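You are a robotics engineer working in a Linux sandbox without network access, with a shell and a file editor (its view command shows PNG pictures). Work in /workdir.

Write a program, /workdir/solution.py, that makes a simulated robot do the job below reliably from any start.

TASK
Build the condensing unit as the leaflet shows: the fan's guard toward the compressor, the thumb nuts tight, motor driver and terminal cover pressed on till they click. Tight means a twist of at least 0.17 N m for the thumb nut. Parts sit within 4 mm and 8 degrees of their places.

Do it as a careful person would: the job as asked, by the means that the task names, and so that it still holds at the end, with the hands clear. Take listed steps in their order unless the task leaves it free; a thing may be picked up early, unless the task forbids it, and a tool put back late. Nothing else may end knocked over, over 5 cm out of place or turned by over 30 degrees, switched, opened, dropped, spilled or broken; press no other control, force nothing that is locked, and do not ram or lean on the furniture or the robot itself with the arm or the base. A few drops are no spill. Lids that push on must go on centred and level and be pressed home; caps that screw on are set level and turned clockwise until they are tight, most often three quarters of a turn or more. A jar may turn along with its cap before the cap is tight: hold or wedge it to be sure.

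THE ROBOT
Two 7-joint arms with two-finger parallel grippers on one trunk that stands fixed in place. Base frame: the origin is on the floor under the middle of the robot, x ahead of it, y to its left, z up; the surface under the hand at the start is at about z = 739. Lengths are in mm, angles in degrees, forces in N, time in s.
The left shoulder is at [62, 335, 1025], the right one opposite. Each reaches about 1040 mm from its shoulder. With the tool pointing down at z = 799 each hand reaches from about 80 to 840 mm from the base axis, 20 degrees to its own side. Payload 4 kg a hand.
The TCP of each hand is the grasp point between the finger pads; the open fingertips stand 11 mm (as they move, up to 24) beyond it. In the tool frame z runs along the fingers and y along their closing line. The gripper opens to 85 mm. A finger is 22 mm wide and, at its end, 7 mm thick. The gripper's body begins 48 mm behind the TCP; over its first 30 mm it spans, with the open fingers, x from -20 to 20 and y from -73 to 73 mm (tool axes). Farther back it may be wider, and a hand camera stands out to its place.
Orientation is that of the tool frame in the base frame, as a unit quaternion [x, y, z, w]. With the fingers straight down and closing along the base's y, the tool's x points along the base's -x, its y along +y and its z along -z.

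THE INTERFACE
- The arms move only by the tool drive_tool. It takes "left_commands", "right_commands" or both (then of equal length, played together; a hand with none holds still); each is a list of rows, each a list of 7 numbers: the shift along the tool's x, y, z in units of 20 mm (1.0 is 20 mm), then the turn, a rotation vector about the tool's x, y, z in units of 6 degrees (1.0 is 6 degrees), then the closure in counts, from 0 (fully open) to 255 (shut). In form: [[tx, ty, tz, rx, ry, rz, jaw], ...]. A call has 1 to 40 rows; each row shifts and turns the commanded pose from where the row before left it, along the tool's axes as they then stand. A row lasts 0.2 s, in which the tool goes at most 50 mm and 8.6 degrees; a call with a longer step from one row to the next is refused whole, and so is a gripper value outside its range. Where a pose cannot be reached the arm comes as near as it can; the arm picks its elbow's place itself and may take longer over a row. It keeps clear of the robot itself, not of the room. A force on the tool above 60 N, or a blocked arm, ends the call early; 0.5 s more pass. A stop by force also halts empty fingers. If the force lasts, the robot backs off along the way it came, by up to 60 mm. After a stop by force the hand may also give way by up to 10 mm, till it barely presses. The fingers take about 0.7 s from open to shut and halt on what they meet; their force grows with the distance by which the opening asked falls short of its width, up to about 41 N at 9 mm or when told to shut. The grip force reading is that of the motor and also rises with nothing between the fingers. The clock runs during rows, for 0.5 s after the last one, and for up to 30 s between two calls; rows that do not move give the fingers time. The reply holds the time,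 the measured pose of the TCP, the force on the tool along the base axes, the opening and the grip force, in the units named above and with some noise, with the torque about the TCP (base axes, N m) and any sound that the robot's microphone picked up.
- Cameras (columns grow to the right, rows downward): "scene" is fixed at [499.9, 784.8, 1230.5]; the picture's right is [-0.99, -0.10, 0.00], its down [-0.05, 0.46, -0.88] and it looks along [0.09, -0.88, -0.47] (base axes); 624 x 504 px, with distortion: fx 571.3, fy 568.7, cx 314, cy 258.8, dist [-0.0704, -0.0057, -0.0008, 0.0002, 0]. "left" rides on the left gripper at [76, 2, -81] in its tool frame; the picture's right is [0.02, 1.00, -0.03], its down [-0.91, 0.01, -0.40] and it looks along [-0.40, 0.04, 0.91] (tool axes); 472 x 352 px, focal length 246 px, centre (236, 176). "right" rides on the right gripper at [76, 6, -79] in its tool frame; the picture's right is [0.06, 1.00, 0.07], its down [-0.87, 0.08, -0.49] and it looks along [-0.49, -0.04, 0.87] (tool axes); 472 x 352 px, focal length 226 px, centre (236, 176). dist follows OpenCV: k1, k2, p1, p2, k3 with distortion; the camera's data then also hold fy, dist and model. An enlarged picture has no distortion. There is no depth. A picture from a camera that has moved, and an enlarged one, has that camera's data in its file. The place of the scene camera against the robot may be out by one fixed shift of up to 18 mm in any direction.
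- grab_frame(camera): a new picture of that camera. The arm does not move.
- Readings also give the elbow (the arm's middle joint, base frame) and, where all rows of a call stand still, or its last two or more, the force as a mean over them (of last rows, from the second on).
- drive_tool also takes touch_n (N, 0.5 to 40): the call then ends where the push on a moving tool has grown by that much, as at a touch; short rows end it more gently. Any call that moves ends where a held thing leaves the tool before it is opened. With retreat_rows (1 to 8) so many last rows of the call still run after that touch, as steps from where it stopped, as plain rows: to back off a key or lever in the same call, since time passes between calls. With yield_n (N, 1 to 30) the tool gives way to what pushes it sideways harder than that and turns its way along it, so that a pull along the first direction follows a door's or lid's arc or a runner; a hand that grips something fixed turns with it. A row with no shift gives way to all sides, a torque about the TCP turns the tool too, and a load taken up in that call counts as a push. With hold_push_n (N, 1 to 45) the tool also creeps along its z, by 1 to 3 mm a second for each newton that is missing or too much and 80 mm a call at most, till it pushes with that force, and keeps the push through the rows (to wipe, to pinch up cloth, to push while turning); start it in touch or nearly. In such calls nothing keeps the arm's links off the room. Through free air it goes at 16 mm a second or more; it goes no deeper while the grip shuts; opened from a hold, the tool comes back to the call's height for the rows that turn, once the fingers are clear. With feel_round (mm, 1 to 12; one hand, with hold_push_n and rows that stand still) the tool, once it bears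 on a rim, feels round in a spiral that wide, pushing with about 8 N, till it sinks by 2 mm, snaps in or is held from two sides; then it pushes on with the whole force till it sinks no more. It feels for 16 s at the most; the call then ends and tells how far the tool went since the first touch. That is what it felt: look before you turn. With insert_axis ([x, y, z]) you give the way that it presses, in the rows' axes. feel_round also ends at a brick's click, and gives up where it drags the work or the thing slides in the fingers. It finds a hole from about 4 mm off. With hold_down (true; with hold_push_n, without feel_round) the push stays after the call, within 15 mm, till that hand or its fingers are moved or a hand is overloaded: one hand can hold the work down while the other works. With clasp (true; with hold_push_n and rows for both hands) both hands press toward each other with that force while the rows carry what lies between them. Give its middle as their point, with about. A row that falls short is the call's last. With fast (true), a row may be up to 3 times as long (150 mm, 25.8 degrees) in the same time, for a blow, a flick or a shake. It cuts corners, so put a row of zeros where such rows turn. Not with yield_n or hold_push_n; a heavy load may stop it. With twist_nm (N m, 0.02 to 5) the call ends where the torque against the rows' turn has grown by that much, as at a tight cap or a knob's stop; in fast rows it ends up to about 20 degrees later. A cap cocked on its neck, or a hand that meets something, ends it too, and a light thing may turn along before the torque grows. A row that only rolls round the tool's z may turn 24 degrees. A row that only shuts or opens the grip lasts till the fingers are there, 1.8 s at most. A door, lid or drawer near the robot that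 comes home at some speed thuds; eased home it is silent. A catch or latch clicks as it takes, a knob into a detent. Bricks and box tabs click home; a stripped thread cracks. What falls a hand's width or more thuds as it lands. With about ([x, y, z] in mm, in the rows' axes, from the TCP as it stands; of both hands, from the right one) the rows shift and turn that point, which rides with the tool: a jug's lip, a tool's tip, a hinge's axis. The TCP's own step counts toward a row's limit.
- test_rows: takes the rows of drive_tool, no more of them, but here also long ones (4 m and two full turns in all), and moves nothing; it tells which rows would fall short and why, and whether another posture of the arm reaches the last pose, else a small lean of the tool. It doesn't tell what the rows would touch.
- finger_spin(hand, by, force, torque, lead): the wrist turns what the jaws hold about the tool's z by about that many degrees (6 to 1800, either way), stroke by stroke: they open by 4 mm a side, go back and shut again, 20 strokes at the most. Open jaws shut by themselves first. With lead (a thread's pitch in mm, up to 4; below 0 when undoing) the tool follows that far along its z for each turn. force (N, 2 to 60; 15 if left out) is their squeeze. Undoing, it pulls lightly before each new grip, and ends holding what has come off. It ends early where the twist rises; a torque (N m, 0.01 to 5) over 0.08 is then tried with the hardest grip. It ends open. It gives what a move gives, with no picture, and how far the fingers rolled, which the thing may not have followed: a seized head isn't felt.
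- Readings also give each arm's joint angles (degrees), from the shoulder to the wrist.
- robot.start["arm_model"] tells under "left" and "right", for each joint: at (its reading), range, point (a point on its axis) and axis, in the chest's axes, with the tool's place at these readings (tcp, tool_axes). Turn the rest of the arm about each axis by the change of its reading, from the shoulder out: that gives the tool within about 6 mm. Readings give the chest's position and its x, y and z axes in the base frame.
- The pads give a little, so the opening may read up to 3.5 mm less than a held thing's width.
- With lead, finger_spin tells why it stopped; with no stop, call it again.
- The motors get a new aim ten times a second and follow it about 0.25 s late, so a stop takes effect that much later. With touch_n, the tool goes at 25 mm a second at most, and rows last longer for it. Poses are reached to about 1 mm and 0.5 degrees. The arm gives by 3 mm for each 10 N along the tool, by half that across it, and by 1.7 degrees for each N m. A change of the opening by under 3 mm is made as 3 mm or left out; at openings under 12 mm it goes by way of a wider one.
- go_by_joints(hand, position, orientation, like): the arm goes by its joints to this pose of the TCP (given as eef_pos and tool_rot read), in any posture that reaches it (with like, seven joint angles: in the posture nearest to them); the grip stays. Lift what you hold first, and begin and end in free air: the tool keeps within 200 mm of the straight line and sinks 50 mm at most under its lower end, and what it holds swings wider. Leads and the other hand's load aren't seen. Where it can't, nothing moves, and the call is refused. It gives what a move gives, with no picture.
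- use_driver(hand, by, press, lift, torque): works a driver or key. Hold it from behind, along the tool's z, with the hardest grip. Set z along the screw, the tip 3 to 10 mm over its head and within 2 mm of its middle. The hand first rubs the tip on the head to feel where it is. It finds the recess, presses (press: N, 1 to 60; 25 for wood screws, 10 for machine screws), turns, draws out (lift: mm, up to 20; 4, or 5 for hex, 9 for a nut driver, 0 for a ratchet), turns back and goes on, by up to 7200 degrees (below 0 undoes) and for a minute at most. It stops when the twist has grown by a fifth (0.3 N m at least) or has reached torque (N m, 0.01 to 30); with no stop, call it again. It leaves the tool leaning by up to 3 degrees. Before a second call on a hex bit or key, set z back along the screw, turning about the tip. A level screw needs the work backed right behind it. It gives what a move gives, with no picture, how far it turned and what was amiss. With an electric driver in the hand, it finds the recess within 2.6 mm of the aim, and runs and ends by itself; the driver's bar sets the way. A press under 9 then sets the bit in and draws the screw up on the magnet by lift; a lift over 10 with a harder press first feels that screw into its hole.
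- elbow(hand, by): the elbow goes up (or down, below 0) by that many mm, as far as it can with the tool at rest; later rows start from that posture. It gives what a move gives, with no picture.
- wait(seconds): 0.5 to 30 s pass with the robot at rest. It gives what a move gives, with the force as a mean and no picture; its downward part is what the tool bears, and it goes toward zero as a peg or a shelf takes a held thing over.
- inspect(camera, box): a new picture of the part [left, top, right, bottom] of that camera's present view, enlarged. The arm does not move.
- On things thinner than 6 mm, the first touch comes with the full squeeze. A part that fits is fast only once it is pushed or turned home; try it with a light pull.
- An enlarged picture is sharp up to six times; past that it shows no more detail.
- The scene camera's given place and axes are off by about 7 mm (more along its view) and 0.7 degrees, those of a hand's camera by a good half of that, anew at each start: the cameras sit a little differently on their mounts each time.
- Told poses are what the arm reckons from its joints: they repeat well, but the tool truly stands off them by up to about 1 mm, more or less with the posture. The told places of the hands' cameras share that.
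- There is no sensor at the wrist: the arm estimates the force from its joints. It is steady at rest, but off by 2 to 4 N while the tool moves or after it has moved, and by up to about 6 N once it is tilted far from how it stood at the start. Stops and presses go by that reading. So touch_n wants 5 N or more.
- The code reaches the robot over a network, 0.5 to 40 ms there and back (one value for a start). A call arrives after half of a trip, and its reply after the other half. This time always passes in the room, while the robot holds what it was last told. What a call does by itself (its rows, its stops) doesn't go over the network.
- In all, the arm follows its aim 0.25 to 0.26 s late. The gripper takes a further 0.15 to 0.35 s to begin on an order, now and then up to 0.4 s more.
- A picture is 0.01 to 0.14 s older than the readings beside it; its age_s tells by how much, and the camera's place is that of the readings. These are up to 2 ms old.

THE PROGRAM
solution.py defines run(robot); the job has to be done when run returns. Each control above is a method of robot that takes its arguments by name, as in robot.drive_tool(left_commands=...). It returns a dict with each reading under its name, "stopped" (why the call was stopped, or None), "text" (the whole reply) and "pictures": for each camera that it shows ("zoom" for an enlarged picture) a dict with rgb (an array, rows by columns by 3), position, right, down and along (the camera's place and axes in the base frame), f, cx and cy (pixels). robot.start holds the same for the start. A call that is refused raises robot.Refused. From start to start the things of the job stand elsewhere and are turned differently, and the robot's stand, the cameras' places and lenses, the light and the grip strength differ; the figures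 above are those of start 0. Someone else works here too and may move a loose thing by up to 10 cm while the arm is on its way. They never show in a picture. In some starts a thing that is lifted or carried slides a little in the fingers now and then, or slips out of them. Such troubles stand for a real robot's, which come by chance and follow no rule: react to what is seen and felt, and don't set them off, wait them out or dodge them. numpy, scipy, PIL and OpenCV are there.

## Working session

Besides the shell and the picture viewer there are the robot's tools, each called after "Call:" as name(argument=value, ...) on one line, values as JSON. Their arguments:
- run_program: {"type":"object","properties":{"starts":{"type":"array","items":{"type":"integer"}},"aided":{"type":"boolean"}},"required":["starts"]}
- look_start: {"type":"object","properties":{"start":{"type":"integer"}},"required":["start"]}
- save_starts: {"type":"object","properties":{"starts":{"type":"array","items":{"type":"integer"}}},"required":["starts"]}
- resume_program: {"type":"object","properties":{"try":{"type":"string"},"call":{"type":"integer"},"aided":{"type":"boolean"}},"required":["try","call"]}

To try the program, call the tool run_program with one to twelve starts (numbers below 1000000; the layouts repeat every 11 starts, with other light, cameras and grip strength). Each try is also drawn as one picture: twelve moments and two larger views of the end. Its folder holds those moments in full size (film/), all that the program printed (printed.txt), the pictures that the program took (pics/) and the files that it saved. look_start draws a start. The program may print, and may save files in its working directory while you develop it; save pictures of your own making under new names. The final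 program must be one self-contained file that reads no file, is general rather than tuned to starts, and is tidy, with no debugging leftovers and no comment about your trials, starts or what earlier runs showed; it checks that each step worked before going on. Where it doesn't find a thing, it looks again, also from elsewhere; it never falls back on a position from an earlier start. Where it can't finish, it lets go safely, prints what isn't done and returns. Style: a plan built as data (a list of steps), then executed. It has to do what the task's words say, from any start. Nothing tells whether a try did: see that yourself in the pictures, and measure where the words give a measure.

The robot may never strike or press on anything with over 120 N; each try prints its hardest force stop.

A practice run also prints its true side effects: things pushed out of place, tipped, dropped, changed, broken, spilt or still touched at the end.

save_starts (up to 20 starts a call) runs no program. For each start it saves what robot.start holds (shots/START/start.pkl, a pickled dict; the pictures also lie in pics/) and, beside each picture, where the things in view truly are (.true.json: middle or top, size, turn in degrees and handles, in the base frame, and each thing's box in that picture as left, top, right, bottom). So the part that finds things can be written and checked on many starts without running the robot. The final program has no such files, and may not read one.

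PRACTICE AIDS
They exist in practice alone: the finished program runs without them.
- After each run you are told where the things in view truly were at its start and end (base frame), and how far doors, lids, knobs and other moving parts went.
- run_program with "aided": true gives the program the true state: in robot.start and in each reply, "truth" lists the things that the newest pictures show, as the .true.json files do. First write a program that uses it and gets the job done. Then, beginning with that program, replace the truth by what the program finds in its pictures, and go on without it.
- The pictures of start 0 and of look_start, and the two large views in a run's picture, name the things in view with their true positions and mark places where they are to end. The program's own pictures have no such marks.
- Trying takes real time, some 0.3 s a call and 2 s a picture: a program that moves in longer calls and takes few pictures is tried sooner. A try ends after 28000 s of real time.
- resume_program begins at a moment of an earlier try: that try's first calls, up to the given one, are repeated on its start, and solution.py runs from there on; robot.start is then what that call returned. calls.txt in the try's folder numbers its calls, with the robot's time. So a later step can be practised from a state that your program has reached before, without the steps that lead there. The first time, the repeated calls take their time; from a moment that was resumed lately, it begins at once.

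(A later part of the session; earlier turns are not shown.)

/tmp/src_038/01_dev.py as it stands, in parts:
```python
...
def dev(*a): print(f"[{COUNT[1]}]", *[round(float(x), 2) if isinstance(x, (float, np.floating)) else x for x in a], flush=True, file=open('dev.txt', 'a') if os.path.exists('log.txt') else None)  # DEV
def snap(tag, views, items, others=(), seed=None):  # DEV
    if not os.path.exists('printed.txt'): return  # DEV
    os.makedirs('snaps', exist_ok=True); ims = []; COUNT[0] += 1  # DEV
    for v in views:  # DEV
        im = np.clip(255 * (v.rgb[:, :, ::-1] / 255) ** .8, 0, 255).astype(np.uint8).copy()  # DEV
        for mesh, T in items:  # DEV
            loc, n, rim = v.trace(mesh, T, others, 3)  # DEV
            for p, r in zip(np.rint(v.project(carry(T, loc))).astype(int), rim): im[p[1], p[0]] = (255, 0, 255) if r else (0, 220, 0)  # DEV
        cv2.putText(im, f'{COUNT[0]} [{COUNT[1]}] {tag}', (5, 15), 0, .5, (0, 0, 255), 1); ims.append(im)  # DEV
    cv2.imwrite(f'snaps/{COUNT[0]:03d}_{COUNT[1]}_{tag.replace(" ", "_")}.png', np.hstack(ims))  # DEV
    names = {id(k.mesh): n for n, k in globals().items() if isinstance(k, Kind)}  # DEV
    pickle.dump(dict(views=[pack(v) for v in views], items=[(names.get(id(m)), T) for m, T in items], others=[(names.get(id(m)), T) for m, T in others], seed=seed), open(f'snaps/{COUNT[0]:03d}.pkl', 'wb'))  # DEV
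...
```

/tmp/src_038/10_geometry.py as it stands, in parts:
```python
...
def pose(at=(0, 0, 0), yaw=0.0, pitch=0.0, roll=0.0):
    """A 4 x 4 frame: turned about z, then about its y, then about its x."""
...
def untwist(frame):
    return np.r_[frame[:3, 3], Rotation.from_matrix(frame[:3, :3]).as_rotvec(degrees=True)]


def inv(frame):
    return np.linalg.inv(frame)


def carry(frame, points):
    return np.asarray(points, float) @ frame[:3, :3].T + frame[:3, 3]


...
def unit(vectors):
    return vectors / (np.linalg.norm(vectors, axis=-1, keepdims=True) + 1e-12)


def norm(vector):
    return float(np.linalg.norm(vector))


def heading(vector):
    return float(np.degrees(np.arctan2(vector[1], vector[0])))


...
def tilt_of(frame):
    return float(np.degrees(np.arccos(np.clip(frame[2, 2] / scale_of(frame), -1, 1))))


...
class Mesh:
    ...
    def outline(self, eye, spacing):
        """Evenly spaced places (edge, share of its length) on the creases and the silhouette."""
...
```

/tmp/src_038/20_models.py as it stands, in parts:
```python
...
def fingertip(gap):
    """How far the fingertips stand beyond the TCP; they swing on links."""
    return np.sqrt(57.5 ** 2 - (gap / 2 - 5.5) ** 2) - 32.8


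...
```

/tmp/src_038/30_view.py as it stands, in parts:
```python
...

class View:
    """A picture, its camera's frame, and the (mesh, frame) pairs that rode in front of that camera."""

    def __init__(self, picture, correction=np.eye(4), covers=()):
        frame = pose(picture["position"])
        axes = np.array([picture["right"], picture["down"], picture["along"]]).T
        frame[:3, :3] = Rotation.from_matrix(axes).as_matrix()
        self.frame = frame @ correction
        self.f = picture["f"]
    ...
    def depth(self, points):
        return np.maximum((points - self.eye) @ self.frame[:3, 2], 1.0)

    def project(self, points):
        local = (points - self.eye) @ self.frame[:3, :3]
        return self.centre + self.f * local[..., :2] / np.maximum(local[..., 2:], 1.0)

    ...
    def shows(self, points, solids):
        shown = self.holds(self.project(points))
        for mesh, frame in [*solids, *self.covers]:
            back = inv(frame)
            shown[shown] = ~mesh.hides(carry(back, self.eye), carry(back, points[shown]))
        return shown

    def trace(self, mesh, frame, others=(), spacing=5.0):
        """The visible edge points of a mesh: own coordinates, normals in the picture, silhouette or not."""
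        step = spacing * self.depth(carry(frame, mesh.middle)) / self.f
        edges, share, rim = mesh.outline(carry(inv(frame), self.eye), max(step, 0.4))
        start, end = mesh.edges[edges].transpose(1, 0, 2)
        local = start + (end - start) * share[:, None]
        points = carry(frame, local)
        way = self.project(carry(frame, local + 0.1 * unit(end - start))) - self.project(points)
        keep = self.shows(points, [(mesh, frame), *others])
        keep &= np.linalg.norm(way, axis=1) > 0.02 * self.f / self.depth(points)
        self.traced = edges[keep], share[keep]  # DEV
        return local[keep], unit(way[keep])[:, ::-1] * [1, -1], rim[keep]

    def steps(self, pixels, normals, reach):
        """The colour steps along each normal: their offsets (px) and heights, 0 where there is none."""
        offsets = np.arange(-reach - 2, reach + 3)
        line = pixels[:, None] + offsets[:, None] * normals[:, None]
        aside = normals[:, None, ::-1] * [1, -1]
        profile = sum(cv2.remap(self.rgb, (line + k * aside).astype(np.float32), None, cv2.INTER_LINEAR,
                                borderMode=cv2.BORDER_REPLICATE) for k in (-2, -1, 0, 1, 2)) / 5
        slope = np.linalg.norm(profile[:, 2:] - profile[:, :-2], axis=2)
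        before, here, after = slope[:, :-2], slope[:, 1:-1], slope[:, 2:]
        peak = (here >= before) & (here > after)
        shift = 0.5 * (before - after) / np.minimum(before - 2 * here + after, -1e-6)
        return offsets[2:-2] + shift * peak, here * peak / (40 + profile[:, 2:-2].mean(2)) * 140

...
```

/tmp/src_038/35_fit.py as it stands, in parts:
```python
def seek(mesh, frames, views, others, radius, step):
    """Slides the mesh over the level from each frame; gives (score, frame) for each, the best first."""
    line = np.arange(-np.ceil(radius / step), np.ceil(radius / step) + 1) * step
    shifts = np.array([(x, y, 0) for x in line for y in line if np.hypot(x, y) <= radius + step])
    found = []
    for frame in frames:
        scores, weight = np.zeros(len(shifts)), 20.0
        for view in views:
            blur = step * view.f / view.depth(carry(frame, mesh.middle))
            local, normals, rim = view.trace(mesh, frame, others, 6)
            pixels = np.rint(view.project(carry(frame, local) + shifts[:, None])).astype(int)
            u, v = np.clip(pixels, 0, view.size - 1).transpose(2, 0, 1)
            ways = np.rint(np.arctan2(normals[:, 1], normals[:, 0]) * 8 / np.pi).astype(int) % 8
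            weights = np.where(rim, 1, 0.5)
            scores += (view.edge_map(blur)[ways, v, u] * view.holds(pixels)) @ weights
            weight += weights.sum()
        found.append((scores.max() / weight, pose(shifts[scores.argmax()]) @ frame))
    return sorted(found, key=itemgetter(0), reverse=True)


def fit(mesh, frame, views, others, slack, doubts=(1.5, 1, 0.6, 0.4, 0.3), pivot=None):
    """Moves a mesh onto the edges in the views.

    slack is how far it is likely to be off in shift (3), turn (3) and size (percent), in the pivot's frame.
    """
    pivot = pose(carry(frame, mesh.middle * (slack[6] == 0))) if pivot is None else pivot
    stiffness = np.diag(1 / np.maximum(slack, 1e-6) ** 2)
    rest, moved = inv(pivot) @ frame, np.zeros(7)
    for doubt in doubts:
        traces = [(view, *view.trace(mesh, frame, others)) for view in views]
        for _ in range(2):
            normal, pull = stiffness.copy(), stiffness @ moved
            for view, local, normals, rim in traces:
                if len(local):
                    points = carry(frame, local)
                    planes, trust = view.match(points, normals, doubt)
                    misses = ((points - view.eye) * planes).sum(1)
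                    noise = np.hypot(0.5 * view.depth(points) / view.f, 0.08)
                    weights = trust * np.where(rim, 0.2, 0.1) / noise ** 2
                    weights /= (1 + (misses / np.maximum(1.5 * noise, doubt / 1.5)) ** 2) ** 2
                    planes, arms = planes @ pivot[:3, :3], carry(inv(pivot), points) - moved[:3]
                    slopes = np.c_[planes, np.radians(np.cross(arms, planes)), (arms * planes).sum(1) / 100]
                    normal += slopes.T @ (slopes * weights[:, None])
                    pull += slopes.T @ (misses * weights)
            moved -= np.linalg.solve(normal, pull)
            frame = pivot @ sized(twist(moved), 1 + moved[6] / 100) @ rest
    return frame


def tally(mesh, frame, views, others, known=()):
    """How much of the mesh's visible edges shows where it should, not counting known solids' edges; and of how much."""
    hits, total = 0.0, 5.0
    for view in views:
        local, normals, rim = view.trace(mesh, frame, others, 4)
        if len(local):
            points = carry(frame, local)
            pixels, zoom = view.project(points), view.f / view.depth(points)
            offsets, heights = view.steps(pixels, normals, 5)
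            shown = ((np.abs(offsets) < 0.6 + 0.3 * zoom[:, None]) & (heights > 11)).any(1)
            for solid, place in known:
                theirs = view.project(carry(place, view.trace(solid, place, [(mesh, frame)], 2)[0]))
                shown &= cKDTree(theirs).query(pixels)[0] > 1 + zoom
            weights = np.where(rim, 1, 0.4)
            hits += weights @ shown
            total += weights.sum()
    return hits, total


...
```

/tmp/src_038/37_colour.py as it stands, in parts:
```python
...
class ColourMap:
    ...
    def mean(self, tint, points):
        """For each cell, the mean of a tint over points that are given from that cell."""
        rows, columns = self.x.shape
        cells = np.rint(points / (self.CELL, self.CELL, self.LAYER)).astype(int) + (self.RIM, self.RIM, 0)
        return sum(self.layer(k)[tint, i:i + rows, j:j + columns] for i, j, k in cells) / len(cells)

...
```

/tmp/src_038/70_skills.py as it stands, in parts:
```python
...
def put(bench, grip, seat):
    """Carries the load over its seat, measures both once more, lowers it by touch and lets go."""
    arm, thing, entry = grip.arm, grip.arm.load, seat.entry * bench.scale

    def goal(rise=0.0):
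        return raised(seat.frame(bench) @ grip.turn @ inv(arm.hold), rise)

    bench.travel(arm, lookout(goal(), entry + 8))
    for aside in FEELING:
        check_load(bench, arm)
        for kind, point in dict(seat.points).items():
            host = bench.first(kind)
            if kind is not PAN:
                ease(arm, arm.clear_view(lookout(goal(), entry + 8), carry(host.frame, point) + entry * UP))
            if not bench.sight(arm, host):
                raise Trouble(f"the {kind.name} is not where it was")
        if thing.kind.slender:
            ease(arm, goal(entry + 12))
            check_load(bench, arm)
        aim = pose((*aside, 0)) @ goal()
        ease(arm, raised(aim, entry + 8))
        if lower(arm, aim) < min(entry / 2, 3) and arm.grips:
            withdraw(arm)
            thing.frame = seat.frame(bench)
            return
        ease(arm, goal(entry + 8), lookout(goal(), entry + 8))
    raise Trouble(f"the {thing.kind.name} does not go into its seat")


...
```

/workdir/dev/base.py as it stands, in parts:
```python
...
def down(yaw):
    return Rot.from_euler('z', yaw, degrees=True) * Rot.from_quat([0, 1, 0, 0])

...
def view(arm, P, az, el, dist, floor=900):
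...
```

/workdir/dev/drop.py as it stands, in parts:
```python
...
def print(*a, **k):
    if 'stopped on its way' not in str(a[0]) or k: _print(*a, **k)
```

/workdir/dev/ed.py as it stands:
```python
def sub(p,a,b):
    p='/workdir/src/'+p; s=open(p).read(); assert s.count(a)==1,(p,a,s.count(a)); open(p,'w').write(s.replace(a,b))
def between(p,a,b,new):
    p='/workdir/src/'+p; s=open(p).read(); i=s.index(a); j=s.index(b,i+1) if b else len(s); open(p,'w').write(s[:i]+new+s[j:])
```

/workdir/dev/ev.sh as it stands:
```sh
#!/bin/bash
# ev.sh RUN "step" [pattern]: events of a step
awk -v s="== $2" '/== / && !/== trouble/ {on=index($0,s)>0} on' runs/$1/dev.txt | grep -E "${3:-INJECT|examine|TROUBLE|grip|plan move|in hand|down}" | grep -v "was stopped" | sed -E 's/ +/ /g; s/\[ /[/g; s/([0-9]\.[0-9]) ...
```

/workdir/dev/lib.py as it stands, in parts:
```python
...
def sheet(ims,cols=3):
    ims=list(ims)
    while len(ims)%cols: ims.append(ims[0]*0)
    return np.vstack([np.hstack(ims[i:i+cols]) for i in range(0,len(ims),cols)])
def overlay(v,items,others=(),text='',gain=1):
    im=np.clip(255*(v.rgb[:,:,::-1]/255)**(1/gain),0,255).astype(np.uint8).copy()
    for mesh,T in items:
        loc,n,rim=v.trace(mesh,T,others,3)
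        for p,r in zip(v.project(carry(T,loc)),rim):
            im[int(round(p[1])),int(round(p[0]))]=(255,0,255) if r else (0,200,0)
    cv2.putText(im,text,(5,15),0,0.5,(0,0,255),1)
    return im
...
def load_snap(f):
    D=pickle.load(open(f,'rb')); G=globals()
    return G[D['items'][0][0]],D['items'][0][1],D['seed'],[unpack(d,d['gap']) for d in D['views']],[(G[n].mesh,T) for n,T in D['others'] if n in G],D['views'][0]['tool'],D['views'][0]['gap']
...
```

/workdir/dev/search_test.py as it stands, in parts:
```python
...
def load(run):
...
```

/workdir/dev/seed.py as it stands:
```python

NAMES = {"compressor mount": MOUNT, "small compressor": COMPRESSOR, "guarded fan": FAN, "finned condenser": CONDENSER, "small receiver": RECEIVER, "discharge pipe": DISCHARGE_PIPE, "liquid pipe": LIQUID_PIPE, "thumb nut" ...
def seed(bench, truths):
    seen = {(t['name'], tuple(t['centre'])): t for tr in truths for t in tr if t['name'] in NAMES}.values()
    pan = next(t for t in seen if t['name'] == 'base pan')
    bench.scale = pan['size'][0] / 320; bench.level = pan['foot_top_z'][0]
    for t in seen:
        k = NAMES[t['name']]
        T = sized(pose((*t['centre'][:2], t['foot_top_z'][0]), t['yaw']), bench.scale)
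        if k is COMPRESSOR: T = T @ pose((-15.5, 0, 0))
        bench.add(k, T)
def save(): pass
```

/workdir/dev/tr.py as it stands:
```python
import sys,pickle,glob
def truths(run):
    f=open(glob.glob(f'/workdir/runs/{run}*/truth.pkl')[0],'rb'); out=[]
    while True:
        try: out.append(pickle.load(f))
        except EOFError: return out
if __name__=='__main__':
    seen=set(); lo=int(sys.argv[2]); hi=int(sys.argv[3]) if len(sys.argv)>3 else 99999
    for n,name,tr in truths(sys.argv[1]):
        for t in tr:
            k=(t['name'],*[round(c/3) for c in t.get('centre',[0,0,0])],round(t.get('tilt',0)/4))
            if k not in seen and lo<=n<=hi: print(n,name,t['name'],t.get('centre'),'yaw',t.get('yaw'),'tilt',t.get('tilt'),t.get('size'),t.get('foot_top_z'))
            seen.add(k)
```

```bash
cd /workdir && for s in "220:set thumb nut 1" "220:set thumb nut 3" "220:set the receiver" "224:set thumb nut 3" "226:set mount 1" "230:set the fan" "223:set the compressor"; do echo "##### $s"; W=170 dev/ev.sh 038_start${s%%:*} "${s#*:}" | head -48; done
```

```text
##### 220:set thumb nut 1
[145] grip thumb nut ('right', 0, 6, 6, 0.0, 0.8, 2.4)
[150] gripped -1.2 30.6 [0.7 0.3 -0.1 -0.4 -0.1 0. ] [-0.6 1.3 0.9]
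[152] in hand thumb nut [-0.3 0.5 -0.0 0.0 0.3 -0.0] support 0.8 [0.3 -0.0 -0.8 -0. 0.2 0. ] 0.8
[154] in hand thumb nut [0.7 0.2 0.0 -0.1 1.9 -0.0] support 0.8 [-0.5 -0.0 1.7 -0. 0.4 -0. ] 0.9
[157] down stopped in row 4 (right hand): the force on the tool changed [1.3 0.2 2.5] [2.3 1.9 1.5]
[158] down [1.3 0.2 2.5] [3.7 1.2 6.2]
[160] in hand thumb nut [0.3 0.3 0.0 -0.1 3.2 -0.0] support 0.8 [-0.9 0. 1.6 -0. 2.3 -0. ] 0.89
[163] down stopped in row 4 (right hand): the force on the tool changed [1.2 -0.5 2.5 ] [3.5 -0.9 2.2]
[164] down [1.2 -0.4 2.5 ] [3.7 -1.3 7.3]
[166] in hand thumb nut [0.7 -0.3 0.0 -0.3 3.0 0.1] support 0.8 [0.8 0. -0.2 -0. 2.5 0. ] 0.79
[169] down [0.7 0.1 2.7] [-1.3 -0.3 5.9]
[170] down [0.7 0.0 2.6] [-4.9 -1.2 14.2]
[172] in hand thumb nut [0.7 0.3 0.1 -0.3 2.8 -0.0] support 0.8 [-0.0 0. 1.1 -0. 2.4 0. ] 0.88
[175] down stopped in row 4 (right hand): the force on the tool changed [0.1 -0.3 6.1 ] [0.5 1.5 0.6]
[176] down stopped in row 3 (right hand): the force on the tool changed [0.1 -0.0 6.1 ] [0.2 1.8 0.3]
[178] in hand thumb nut [-0.4 -0.4 0.0 -0.2 0.5 0.1] support 0.9 [-0.0 0.0 -0.6 -0. -0.4 0. ] 0.81
[181] down stopped in row 4 (right hand): the force on the tool changed [1.7 -0.2 2.7] [5.3 1.6 -0.3]
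[182] down stopped in row 2 (right hand): the force on the tool changed [1.7 -0.1 2.6] [5. 1.7 -0.1]
[183] TROUBLE the thumb nut has slipped or met something
[187] down stopped in row 10 (right hand): the force on the tool change [0.9 0.3 3.3] [-0.4 1.4 0.3]
[188] down stopped in row 2 (right hand): the force on the tool changed [0.8 0.1 3.3] [-0.3 0.5 0.9]
[198] examine thumb nut [660. -340. 746.4] -> thumb nut [659.3 -340.0 746.4] tilt 0.0 bottom 0.0 support 0.89
[201] grip thumb nut ('right', 0, 0, 0, 0.0, 0.0, 0.2)
[206] gripped -1.2 31.0 [0.1 0.6 0.2 -0.2 0.2 0.0] [0.3 1. 0.7]
[208] in hand thumb nut [-0.2 0.8 -0.0 0.2 -0.3 0.0] support 0.8 [0.4 -0.0 -0.4 -0. -9.3 -0. ] 0.63
[210] in hand thumb nut [0.2 0.0 -0.0 0.0 0.0 -0.1 ] support 0.8 [0.3 -0.0 -0.1 -0. -0.0 -0. ] 0.86
[213] down stopped in row 4 (right hand): the force on the tool changed [0.4 -0.9 0.3] [1.8 1.3 -1.8]
##### 220:set thumb nut 3
[231] grip thumb nut ('right', 0, 6, 6, 0.0, 0.4, 0.6)
[236] gripped -0.0 30.6 [0.0 -0.1 0.1 0.3 0.0 0.1] [0.4 1.3 1.1]
[238] in hand thumb nut [-0.5 -0.1 -0.0 0.0 0.8 0.1] support 0.8 slid [0.8 0.0 -1.5 0. 2.2 -0. ] 0.94
[240] in hand thumb nut [0.2 -0.1 0.0 0.1 -0.0 0.3] support 0.9 [-0.3 0.0 0.6 0. -0.9 -0. ] 0.91
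[243] down stopped in row 4 (right hand): the force on the tool changed [1.0 -0.3 2.0] [1.9 0.5 1.2]
[244] down [0.9 -0.3 2.0] [1.7 -0.2 8.3]
[246] in hand thumb nut [0.2 0.0 0.0 -0.1 1.0 -0.2 ] support 0.9 [-1.0 -0. 1.4 0. 0.0 -0. ] 0.92
[249] down stopped in row 4 (right hand): the force on the tool changed [-0.7 0.0 2.0] [-0.5 1.4 1.1]
[250] down stopped in row 2 (right hand): the force on the tool changed [-0.7 -0.0 2.0] [-0.3 2. 2.1]
[252] in hand thumb nut [0.3 -0.0 0.0 0.0 0.7 -0.1] support 0.9 [-0.9 0.0 1.4 0. -2.4 -0. ] 0.89
[255] down stopped in row 4 (right hand): the force on the tool changed [0.3 -0.5 2.0] [-0.1 0.9 2.4]
[256] down [0.3 -0.5 2.0] [-1.8 -0.7 9.9]
[258] in hand thumb nut [0.0 0.3 0.0 0.1 0.8 0.0] support 0.9 [-1.8 0. 1.9 0. -1.0 0. ] 0.92
[261] down stopped in row 4 (right hand): the force on the tool changed [0.2 -0.2 5.8 ] [0.4 1.3 1.4]
[262] down stopped in row 3 (right hand): the force on the tool changed [0.4 0.1 5.8 ] [-0.1 1.4 0.2]
[264] in hand thumb nut [0.2 0.0 -0.0 0. 0.4 0.1] support 0.8 [-1.4 -0. 1.7 -0. -1.2 -0. ] 0.91
[267] down stopped in row 4 (right hand): the force on the tool changed [-0.0 -0.2 5.7] [0.6 1.1 2. ]
[268] down stopped in row 3 (right hand): the force on the tool changed [0.4 -0.1 5.7] [-0.9 1.3 1.2]
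[270] in hand thumb nut [-0.1 -0.0 -0.0 0.0 -0.0 0.0] support 0.8 [-1.2 -0. 1.0 -0. -1.0 -0. ] 0.92
[273] down [1.1 0.4 2.2] [2.4 2.7 5. ]
[274] down [1.1 0.5 2.1] [-0.1 2.2 14. ]
[276] in hand thumb nut [1.7 0. 0.1 -0.1 2.1 0.0] support 0.8 slid [-0.1 -0. 2.2 -0. 0.9 -0. ] 0.93
[279] down stopped in row 4 (right hand): the force on the tool changed [0.4 0.0 5.4] [-0.6 1.4 1.7]
[280] down stopped in row 3 (right hand): the force on the tool changed [0.5 0.0 5.3] [0.1 -0.1 0.1]
[282] in hand thumb nut [0.1 0.1 0.0 0.0 0.3 0.1] support 0.9 [-1.2 -0.0 1.5 -0. -1.2 0. ] 0.9
[285] down stopped in row 4 (right hand): the force on the tool changed [0.7 0.0 5.4] [-0.2 1.2 2. ]
[286] down stopped in row 3 (right hand): the force on the tool changed [0.6 -0.0 5.4] [-0.1 0.9 2.4]
[288] in hand thumb nut [-0.2 -0.3 0.0 -0.0 0.0 0.1] support 0.9 [0.3 -0. -0.6 -0. 0.3 -0. ] 0.88
[291] down [-0.1 0.5 1.9 ] [-1.8 3.1 5.6]
[292] down [-0.1 0.5 1.9 ] [-4.5 2.2 13.2]
[294] in hand thumb nut [0.3 -0.1 0.0 0.0 0.8 0.0] support 0.9 [-0.1 0.0 0.5 0. 0.2 -0. ] 0.93
[297] down stopped in row 4 (right hand): the force on the tool changed [-0.3 0.1 5.7] [0.6 2.1 1.2]
[298] down stopped in row 3 (right hand): the force on the tool changed [0.3 0.1 5.8] [-0.1 1.6 1. ]
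[299] TROUBLE the thumb nut does not go into its seat
[303] down stopped in row 10 (right hand): the force on the tool change [0.0 0.1 3.2] [-0.1 1. 0.7]
[304] down stopped in row 2 (right hand): the force on the tool changed [0.0 0.2 3.2] [0.2 0.1 1.3]
[318] examine thumb nut [580. -340. 746.4] -> thumb nut [578.4 -340.2 746.4] tilt 0.0 bottom 0.0 support 0.9
[319] grip thumb nut ('right', 0, 0, 0, 0.0, 0.0, 1.0)
[324] gripped -1.2 30.0 [0.3 -0.6 0.8 -0.2 -0.1 0.3] [0.4 0.7 0.9]
[326] in hand thumb nut [0.0 -0.1 -0.0 0.0 -0. 0.0] support 0.8 [0.8 -0. -0.8 -0. 0.5 -0. ] 0.92
[328] in hand thumb nut [-0.0 -0.0 0.0 -0. 0.1 0.0] support 0.9 [-0.0 -0.0 0.0 0. -0.1 0. ] 0.91
[331] down [-0.0 0.1 0.2] [-1.2 1.1 4.8]
##### 220:set the receiver
[649] grip receiver ('left', 0, 6, 6, 0.0, 0.5, 0.4)
[654] gripped -1.3 30.6 [0.5 0.2 0.2 -0.1 0.1 0.3 ] [-2.7 0.2 -1.7]
[656] in hand receiver [0.2 -0.0 -0.0 -0.0 -0.0 -0.1] support 0.9 [0.2 -0. 0.0 -0. -0.0 -0. ] 0.96
[670] examine receiver [633.3 8.6 918.7] -> receiver [620.0 9.3 758.8] tilt 89.0 bottom 0.0 support 0.0
[687] examine receiver [660. 125. 757.7] -> receiver [660.5 126.9 760.2] tilt 87.6 bottom 0.0 support 0.86
[690] plan move 0.1 (array([620. , 100. , 738.9]), 0)
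[690] grip receiver ('left', 0, 22, -66, 0.0, 3.2, 4.2)
[695] gripped -0.2 30.7 [-0.2 0.7 -0.0 0.1 -0.0 -0.1] [0. 0.4 0.2]
[697] in hand receiver [0.8 0.4 0.1 -0.0 -1.7 -0.0] support 0.7 [-0.2 0. 1.6 -0. 1.5 0. ] 0.65
[700] in hand receiver [-0.2 0.2 0.0 0. 0.7 -0.5] support 0.8 [-1.1 -0. 1.6 0. 3.1 -0. ] 0.87
[702] down stopped in row 8 (left hand): the force on the tool changed [0.3 -0.2 2.1] [-4.3 1. -1.8]
[703] down stopped in row 2 (left hand): the force on the tool changed [-0.4 0.1 2.1] [-4.6 1. -0.2]
[706] grip receiver ('left', 0, 0, 0, 0.0, 0.0, 0.0)
[712] gripped -1.7 30.9 [-0.1 -0.1 0.3 0.1 0.1 -0.2] [-1.5 0.9 0.4]
[714] in hand receiver [-0.3 -0.1 0.1 -0.0 -0.7 -0.2] support 0.9 [-1.3 -0. 1.2 -0. -0.1 -0. ] 0.97
[716] in hand receiver [-0.1 -0.0 0.0 -0.0 0.1 -0.0] support 0.9 [-0.5 0. 0.6 -0. 0.4 0. ] 0.97
[719] down [-0.3 -0.2 0.3] [-0.8 0.7 1. ]
##### 224:set thumb nut 3
[197] grip thumb nut ('right', 0, 0, 0, 0.0, 0.0, 0.9)
[202] gripped -1.1 44.2 [0.1 0.0 -0.0 -0.2 0.0 0.0] [0.6 0.2 -0.1]
[204] in hand thumb nut [0.2 0.4 0.0 0.0 -0.7 0.0] support 0.9 [1.0 -0.0 -0.9 -0. -0.1 -0. ] 0.86
[221] examine thumb nut [562.3 -180.2 797.2] -> thumb nut [554.6 -161.6 746.0] tilt 178.7 bottom 0.0 support 0.84
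[221] plan move 0.8 (array([567.11, -224.1 , 749.6]), 90)
[221] grip thumb nut ('right', 1, 55, -36, -0.0, 8.7, 2.3)
[226] gripped -1.1 44.0 [0.7 0.1 0.0 0.0 -0.2 -0.2] [0.1 0.1 -0.8]
[228] in hand thumb nut [1.2 0.2 0.0 0.0 -1.4 0.7] support 0.9 [0.1 -0.0 2.0 -0. 4.0 0. ] 0.78
[231] in hand thumb nut [0.2 -0.2 0.1 0.0 -1.7 -0.4] support 0.8 [0.8 -0. -0.3 -0. -2.1 -0. ] 0.85
[233] down [-0.1 0.2 0.9] [-0.4 1.3 4.3]
[236] plan move 0.2 (array([560. , -220. , 737.5]), 0)
[236] grip thumb nut ('right', 0, -42, 48, 0.0, 2.7, 4.7)
[242] gripped -1.1 43.1 [0.0 -0.5 0.4 -0.0 -0.0 0.3] [0.5 -0.3 0. ]
[244] in hand thumb nut [0.7 -0.4 -0.0 0.0 1.7 -0. ] support 0.9 [2.7 -0. -2.5 0. -0.3 -0. ] 0.84
[247] in hand thumb nut [0.3 -0.2 0.0 0.0 0.2 -0.1] support 0.9 [-1.2 0.0 2.5 0. 0.5 -0. ] 0.86
[249] down [0.4 -0.2 1.7] [-1.6 -0.4 5.1]
[250] down [0.2 -0.2 1.7] [-1.7 0.4 14.2]
[253] grip thumb nut ('right', 0, 0, 0, 0.0, 0.0, 0.9)
[258] gripped 0.5 43.7 [-0.2 0.2 -0.0 0.0 -0.1 -0.1] [0.3 0.1 -0.1]
[260] in hand thumb nut [0.3 0.0 0.0 0.0 0.4 0.1] support 0.9 [0.5 0. -0.2 0. 0.3 0. ] 0.92
[262] in hand thumb nut [0.0 0.2 0. -0.0 0.0 0.2] support 0.9 [0.7 0. -0.7 0. 0.6 0. ] 0.93
[265] down [-0.1 -0.4 -1.3] [-1.4 -0.6 2. ]
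##### 226:set mount 1
[75] grip mount ('right', 0, 12, 12, 0.0, 0.8, 0.8)
[80] gripped -0.6 16.2 [0.3 0.1 0.8 -0.3 -0.1 -0.1] [-0.2 0.4 1.5]
[82] in hand mount [-0.6 -0.0 -0.2 -0.0 -0.4 -0.1] support 0.9 [-0.1 -0.0 -0.8 -0. -0.3 -0. ] 0.93
[84] in hand mount [0.7 -0.0 -0.0 -0.1 -0.0 -0.1] support 0.9 [0.8 -0.0 -0.1 -0. -0.0 0. ] 0.9
[87] down stopped in row 5 (right hand): the force on the tool changed [0.9 0.2 30.2] [-0.3 -0.6 -0.2]
[88] down stopped in row 5 (right hand): the held thing left the tool; [0.1 -0.6 15.7] [0.3 -1.4 1.3]
[89] TROUBLE the mount has slipped or met something
[100] examine mount [769.8 -154.9 844.1] -> mount [780.1 -152.4 761.3] tilt 179.9 bottom 12.0 support 0.92
[101] grip mount ('right', 0, 12, 12, 0.0, 0.8, 0.8)
[106] gripped -1.0 14.5 [-0.2 0.2 -0.1 -0.0 -0.1 -0.0] [-1.8 -0.9 1.5]
[108] in hand mount [0.2 0.1 0.2 -0.3 -0.3 -0.5 ] support 0.9 [-0.6 -0. 1.3 -0. -0.2 -0. ] 0.93
[110] in hand mount [-0.9 -0.1 0.2 -0.0 -0.0 -0.3] support 0.9 [-0.9 0. 0.3 0. -0.1 0. ] 0.88
[113] down stopped in row 11 (right hand): the force on the tool change [0.5 -0.7 1.5 ] [-1.6 0.6 2.8]
##### 230:set the fan
[499] grip fan ('right', 0, 30, 30, 0.0, 2.7, 2.3)
[504] gripped -0.0 39.2 [0.4 -0.3 0.4 0.0 -0.2 -0.4] [-3.9 -0.7 1.6]
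[506] in hand fan [-3.1 -0.6 -0. -0.3 0.5 1.0] support 0.3 slid [-9.7 -0.0 23.5 0. 2.3 -0. ] 0.92
[508] in hand fan [0.3 -0.1 0.0 0.0 0.1 -0.1 ] support 0.9 [0.3 -0.0 0.0 0. 0.2 -0. ] 0.87
[511] down stopped in row 5 (right hand): the force on the tool changed [1.1 1.1 21.1] [-1.2 1.2 2.7]
[512] TROUBLE the fan has slipped or met something
[521] examine fan [775.9 -100.6 867.1] -> fan [797.4 -113.5 811.0] tilt 11.6 bottom 12.7 support 0.87
[527] grip fan ('right', 0, 24, 36, 0.0, 2.6, 2.8)
[532] gripped 0.2 38.4 [-0.6 -0.3 -0.3 -0.2 -0.0 0.1] [-2.1 0.4 2.7]
[534] in hand fan [-0.3 -0.4 0. -0.1 -0.0 -0.2 ] support 0.9 [0.3 0.0 -2.3 -0. 0.3 -0. ] 0.74
[536] in hand fan [0.2 0.2 -0.0 0.0 0.1 0.1] support 0.9 [-0.1 0.0 1.1 0. -0.1 0. ] 0.87
[539] down [0.1 0.9 0.1] [-2.5 0.4 4.9]
##### 223:set the compressor
[136] grip compressor ('right', 0, 30, 30, 0.0, 1.9, 2.0)
[142] gripped -0.3 42.1 [-0.4 -0.0 0.0 -0.3 -0.1 -0.0] [-1.5 -1.6 0.9]
[143] TROUBLE the compressor has slipped
[160] examine compressor [829.4 -113.0 830.1] -> compressor [832.6 -110.1 799.2] tilt 0.0 bottom 0.0 support 0.82
[163] grip compressor ('right', 0, 30, 30, 0.0, 2.2, 2.0)
[168] gripped -0.3 42.0 [0.1 0.5 0.4 0.1 0.0 -0.0] [-1.6 -0.3 0. ]
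[170] in hand compressor [0.0 0.5 -0. 0.0 0.2 -0.1] support 0.8 [0.1 0.0 -0.0 -0. 0.0 0. ] 0.77
[173] in hand compressor [-0.5 -0.1 0.1 1.3 -1.0 -2.8] support 0.8 [-0.8 0. 0.8 0. -0.7 -0. ] 0.51
[176] down stopped in row 6 (right hand): the force on the tool changed [0.7 0.5 0.6] [-1.6 -1.7 -3.9]
```

```bash
cd /workdir && python3 - <<'E'
import pickle,numpy as np,re,glob,sys
sys.path.insert(0,'dev'); from tr import truths
np.set_printoptions(precision=1,suppress=True)
R=pickle.load(open('dev/held_old.pkl','rb'))
for run in sorted({r['run'] for r in R}):
    txt=open(f'runs/{run}/dev.txt').read(); T=truths(run)
    S=pickle.load(open(sorted(glob.glob(f'runs/{run}/states/*.pkl'),key=lambda p:int(p.split('/')[-1][:-4]))[2],'rb'))
    pan=next(t for c,_,ts in T for t in ts if t['name']=='base pan')
    lv=np.mean([t['foot_top_z'][0] for c,_,ts in T[:60] for t in ts if t['name'] in('base pan','thumb nut')])
    out=[]
    for m in re.finditer(r'== set thumb nut (\d).*?(?===)',txt,re.S):
        d=re.findall(r'\[(\d+)\]   down[^\[]*\[([^\]]*)\]',m.group(0))
        if d:
            c=int(d[0][0]); z=[float(x[1].split()[2]) for x in d if int(x[0])<=c+1][-1]
            h=[r for r in R if r['run']==run and c-4<=r['call']<c]
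            t=min([t for cc,_,ts in T if cc==c for t in ts if t['name']=='thumb nut'],key=lambda t:np.linalg.norm(t['centre']-h[-1]['frame'][:3,3])) if h else None
            out.append(f"n{m.group(1)} z {z:+.1f} herr {h and h[-1]['err']} true {t and (t['centre'][2]-lv)/S[2]:.1f}")
    print(run[4:],f'lvl err {S[1]-lv:+.1f} sc {S[2]:.3f}/{pan["size"][0]/320:.3f}',*out,sep=' | ')
E
```

```text
start204 | lvl err +0.1 sc 1.001/1.003 | n1 z -1.3 herr [-0.3 -0.2 -0.3] true 46.0 | n2 z -1.4 herr [-0.2  0.7 -0.7] true 46.0 | n3 z -1.2 herr [ 0.5 -2.8 -2.6] true 46.0
start205 | lvl err +0.5 sc 1.073/1.075 | n1 z +101.8 herr [ 0.4  0.3 -0.3] true 141.7 | n1 z -1.0 herr [ 0.1 -0.2  0.5] true 46.6 | n2 z -0.9 herr [-0.1 -0.1  0.5] true 46.6 | n3 z -0.6 herr [ 0.2  1.  -0. ] true 46.6 | n2 z +1.2 herr [-0.  -0.4 -0.7] true 12.1
start206 | lvl err +0.5 sc 0.949/0.950 | n1 z -0.9 herr [ 0.5 -0.2 -0.1] true 46.4 | n2 z -0.8 herr [-0.4  0.1 -0.5] true 46.4 | n3 z -0.8 herr [ 0.4 -0.5 -0.3] true 46.4
start207 | lvl err +0.0 sc 1.007/1.009 | n1 z +0.2 herr [ 0.6 -0.9 -0.4] true 47.7 | n2 z +0.4 herr [-0.2 -0.7 -0. ] true 47.7 | n3 z +0.3 herr [-0.6 -0.4 -0.5] true 47.7
start208 | lvl err +0.8 sc 1.058/1.059 | n1 z -1.3 herr [-0.9 -0.7 -0.1] true 46.3 | n2 z -1.3 herr [-0.2  1.5 -0.7] true 49.1 | n3 z -0.9 herr [-0.3 -1.  -0.6] true 46.3
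start209 | lvl err +0.5 sc 0.940/0.941 | n1 z +0.4 herr [-0.4 -0.7 -0.9] true 47.9 | n2 z +0.1 herr [-0.9  0.2 -0.8] true 47.9 | n3 z +0.0 herr [-1.2 -0.5 -0.7] true 47.9
start210 | lvl err +1.5 sc 0.999/1.003 | n1 z +0.1 herr [-0.5  0.3 -1.1] true 48.0 | n2 z +0.0 herr [-0.9 -1.  -1.4] true 48.0 | n3 z +0.1 herr [-0.6  0.9 -1.4] true 48.0
start212 | lvl err -0.0 sc 0.928/0.928 | n1 z -1.1 herr [-0.4 -0.  -0. ] true 46.3 | n2 z -1.2 herr [ 0.2 -0.  -0.1] true 46.3 | n3 z -1.3 herr [-0.3  0.1 -0.2] true 46.3
start220 | lvl err -0.0 sc 0.940/0.941 | n1 z +2.5 herr [-1.1 -0.3 -2.9] true 47.9 | n1 z +0.4 herr [0.2 0.9 0.2] true 47.9 | n2 z -0.0 herr [ 0.6  0.1 -0.5] true 47.9 | n3 z +2.1 herr [-0.4  0.5 -1.9] true 47.9 | n3 z +0.3 herr [ 0.5  0.6 -0.2] true 47.9
start221 | lvl err +1.2 sc 1.000/1.003 | n1 z +0.8 herr [-0.3  0.1 -1. ] true 48.0 | n2 z +0.5 herr [-0.4 -0.5 -0.6] true 48.0 | n3 z +0.9 herr [ 0.3  0.4 -0.7] true 48.0
start222 | lvl err +0.6 sc 0.979/0.981 | n1 z -0.5 herr [-0.8  0.2 -0.3] true 47.0 | n2 z -0.7 herr [-0.6  0.1 -0.5] true 47.0 | n3 z -0.4 herr [-0.4 -0.2 -0. ] true 47.0
start223 | lvl err +0.3 sc 0.928/0.928 | n1 z -1.3 herr [-0.9 -0.8 -0.4] true 46.3 | n2 z -1.3 herr [ 0.7 -0.9  0.1] true 46.3 | n3 z -1.9 herr [0.1 0.  0.7] true 46.3
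start224 | lvl err +0.6 sc 1.026/1.028 | n1 z -1.1 herr [-1.  -0.1 -1.5] true 45.8 | n2 z -1.6 herr [-0.3  1.3 -0.4] true 45.8 | n3 z +0.9 herr [-2.7  1.5 -1.3] true 11.7
start225 | lvl err +0.7 sc 1.000/1.003 | n1 z +0.4 herr [-0.   0.  -0.5] true 48.0 | n2 z -0.1 herr [ 0.2  0.4 -0.6] true 48.0 | n3 z +0.1 herr [-0.1 -0.  -0.3] true 48.0
start226 | lvl err -0.6 sc 1.003/1.003 | n1 z -1.2 herr [ 0.7 -0.6  0.4] true 46.0 | n2 z -1.2 herr [ 0.2  1.1 -0.2] true 46.0 | n3 z +0.8 herr [ 0.8 -1.  -1.9] true 46.0
start227 | lvl err +1.0 sc 1.072/1.075 | n1 z -0.8 herr [ 0.2 -0.2 -0.9] true 46.7 | n2 z +2.1 herr [-0.5  0.4 -0.8] true 50.4 | n3 z -0.7 herr [-0.2  0.3 -0.9] true 46.7
start228 | lvl err +0.7 sc 0.948/0.950 | n1 z +0.5 herr [-1.1 -0.4 -1.3] true 51.7 | n2 z -1.0 herr [-0.3 -0.  -0.4] true 46.4 | n3 z -1.0 herr [ 0.  -0.8 -0.4] true 46.4
start229 | lvl err +0.6 sc 1.006/1.009 | n1 z +0.5 herr [ 0.7  0.2 -1.2] true 47.7 | n2 z +0.2 herr [-1.   0.4 -0.8] true 47.7 | n3 z +0.1 herr [-0.2  0.4 -0.5] true 47.7
start230 | lvl err +0.6 sc 1.059/1.059 | n1 z -1.2 herr [-1.3  0.5  0.1] true 46.3 | n2 z -1.0 herr [ 0.6  0.4 -0.3] true 46.3 | n3 z -1.4 herr [-0.2 -0.6 -0.6] true 46.3
```

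```bash
cd /workdir && (OMP_NUM_THREADS=1 OPENBLAS_NUM_THREADS=1 timeout 3000 python3 dev/ex_test.py '03[0-3]*/snaps/*examine*.png' '038_start22[046]/snaps/*examine*.png' '038_start230/snaps/*examine*.png' '038_start223/snaps/*_899_*.png' '038_start223/snaps/*_1009_*.png' '038_start223/snaps/*_[1-5][0-9][0-9]_examine*.png' > /tmp/ex_old.txt 2>&1; cp dev/ex_last.txt /tmp/ex_old_all.txt); cat /tmp/ex_old.txt
```

```text
Still running in the background as job /tmp/bash_jobs.1000/b0f33deb2e39 (pid 11831).
```

```bash
cd /workdir && cat /tmp/ex_old.txt; python3 - <<'E'
exec(open('dev/ed.py').read())
sub('70_skills.py','min(entry / 2, 3)','min(0.75 * entry, 3)')
between('30_view.py','    def trace(','    def steps(','''    def trace(self, mesh, frame, others=(), spacing=5.0):
        """The visible edge points of a mesh: own coordinates, normals in the picture, and weights.

        The silhouette weighs more than the creases, and edges that crowd together in the picture share their weight.
        """
        zoom = self.f / self.depth(carry(frame, mesh.middle))
        step = max(spacing / zoom, 0.4)
        edges, share, rim = mesh.outline(carry(inv(frame), self.eye), step)
        start, end = mesh.edges[edges].transpose(1, 0, 2)
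        local = start + (end - start) * share[:, None]
        points = carry(frame, local)
        pixels = self.project(points)
        way = self.project(carry(frame, local + 0.1 * unit(end - start))) - pixels
        keep = self.shows(points, [(mesh, frame), *others])
        keep &= np.linalg.norm(way, axis=1) > 0.02 * self.f / self.depth(points)
        _, cells, counts = np.unique(pixels[keep] // CELL @ (1, 1000), return_inverse=True, return_counts=True)
        weights = np.where(rim[keep], 1, 0.45) / np.maximum(counts[cells] * step * zoom / (CROWD * CELL), 1)
        self.traced = edges[keep], share[keep]  # DEV
        return local[keep], unit(way[keep])[:, ::-1] * [1, -1], weights

''')
sub('30_view.py','class View:','CELL, CROWD = 16, 2\n\n\nclass View:')
sub('35_fit.py','local, normals, rim = view.trace(mesh, frame, others, 6)','local, normals, weights = view.trace(mesh, frame, others, 6)')
sub('35_fit.py','            weights = np.where(rim, 1, 0.5)\n','')
sub('35_fit.py','for view, local, normals, rim in traces','for view, local, normals, worth in traces')
sub('35_fit.py','trust * np.where(rim, 0.2, 0.1) / noise','0.2 * trust * worth / noise')
sub('35_fit.py','local, normals, rim = view.trace(mesh, frame, others, 4)','local, normals, weights = view.trace(mesh, frame, others, 4)')
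sub('35_fit.py','            weights = np.where(rim, 1, 0.4)\n','')
sub('01_dev.py','(255, 0, 255) if r else','(255, 0, 255) if r > .5 else')
E
sed -i 's/(255,0,255) if r else/(255,0,255) if r>.5 else/' dev/lib.py
OMP_NUM_THREADS=1 OPENBLAS_NUM_THREADS=1 timeout 570 python3 dev/held_test.py new '03[38]*/snaps/*held*.png'
```

```text
Counter({'ok': 29, 'none': 23, 'WRONG': 1})
WRONG 032_start202 52 thumb nut 0.84 tilt 179 bot 0 | None 15s
compressor 41 share [0.77 0.81 0.85] err [0.96 1.47 1.9 ] tilt [0.23 0.45 0.82] t 0.6
condenser 36 share [0.72 0.84 0.91] err [0.75 1.24 2.26] tilt [0.22 0.67 1.38] t 0.6
discharge pipe 54 share [0.9  0.94 0.96] err [0.88 1.56 1.93] tilt [0.45 0.81 1.47] t 0.5
fan 50 share [0.85 0.92 0.94] err [0.69 2.86 3.54] tilt [0.26 3.46 3.87] t 0.3
liquid pipe 54 share [0.92 0.94 0.97] err [1.1  1.59 2.1 ] tilt [0.44 0.81 1.19] t 0.5
motor driver 41 share [0.38 0.82 0.95] err [ 0.74  1.48 31.89] tilt [ 0.21  0.7  14.8 ] t 1.7
mount 116 share [0.82 0.87 0.93] err [0.8  1.49 1.92] tilt [0.35 0.78 0.88] t 0.4
receiver 42 share [0.76 0.92 0.96] err [0.71 1.06 1.62] tilt [0.23 0.74 5.09] t 0.4
terminal cover 38 share [0.86 0.89 0.93] err [0.9  1.39 1.54] tilt [0.29 0.5  0.64] t 0.5
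thumb nut 152 share [0.   0.85 0.89] err [0.99 2.51 3.65] tilt [0.41 1.13 2.15] t 0.5
   033_start204 105 440 fan True 0.93 [-1.28 -2.95 -0.57] 3.9
   033_start204 109 452 fan True 0.91 [-1.23 -3.31  0.18] 3.5
   033_start204 111 458 fan True 0.92 [-0.72 -2.51  0.24] 3.5
   033_start204 119 482 fan True 0.93 [-0.48 -2.69 -0.2 ] 3.7
   033_start204 121 488 fan True 0.94 [-0.58 -2.48 -0.37] 3.6
   033_start205 52 198 thumb nut False 0.0 [-0.73  0.48 -0.04] 0.6
   038_start220 45 160 thumb nut True 0.89 [-1.53 -0.56 -3.27] 1.3
   038_start220 49 172 thumb nut True 0.88 [-1.78 -0.76 -2.94] 0.4
   038_start220 164 697 receiver True 0.76 [ 0.43 -0.2  -0.08] 5.1
   038_start220 165 700 receiver True 0.83 [-0.31  0.1  -0.2 ] 3.8
   038_start223 108 491 motor driver True 0.68 [-0.41  2.11 -8.83] 14.8
   038_start223 110 497 motor driver True 0.61 [-1.78 30.34 -9.68] 12.3
   038_start223 112 503 motor driver False 0.38 [-2.06 27.15 -1.54] 1.6
```

```bash
cd /workdir && cat > /tmp/t1.py <<'E'
exec(open('dev/lib.py').read())
kind,T,seed_,views,others,tool,gap=load_snap('runs/038_start223/snaps/108.pkl')
mesh=kind.mesh; pivot=tool@pose((0,0,fingertip(gap)-8))
print('seed mid',carry(seed_,mesh.middle),tilt_of(seed_),heading(seed_[:,0]))
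res=[]
for dx,dz,p in itertools.product(range(-8,9,4),range(-8,9,4),(-6,0,6)):
    F=pivot@pose((dx,0,dz),pitch=p)@inv(pivot)@seed_
    F=fit(mesh,F,views,others,(3,.4,2,1,3,1,0),(1.5,1,1,.6,.3),pivot)
    h,t=tally(mesh,F,views,others); res.append((h/t,h*h/t,F))
res.sort(key=lambda r:-r[1])
for s,q,F in res[:5]: print(round(s,2),round(q),untwist(inv(pivot)@F@inv(seed_)@pivot),carry(F,mesh.middle),tilt_of(F))
cv2.imwrite('view/s.png',cv2.resize(sheet([overlay(views[0],[(mesh,F)],others) for F in (seed_,res[0][2])],2),None,fx=1.5,fy=1.5))
E
python3 /tmp/t1.py
```

```text
seed mid [604.48  -6.92 825.56] 0.373081864069086 94.47908418403934
0.81 195 [ 0.74 -0.15  3.41 -0.09 -4.82  0.07] [604.48  -4.63 822.64] 5.069533120885466
0.81 195 [ 0.73 -0.16  3.27 -0.12 -5.    0.08] [604.49  -4.72 822.74] 5.249248960146109
0.81 194 [ 0.79 -0.12  3.59 -0.09 -4.52  0.02] [604.45  -4.55 822.49] 4.77971786257929
0.62 193 [  3.24  -0.    -6.55  -0.41 -15.83   0.05] [604.91 -13.24 827.16] 16.077510742592423
0.8 193 [ 0.78 -0.13  3.44 -0.1  -4.71  0.03] [604.46  -4.65 822.59] 4.968027911075435
```

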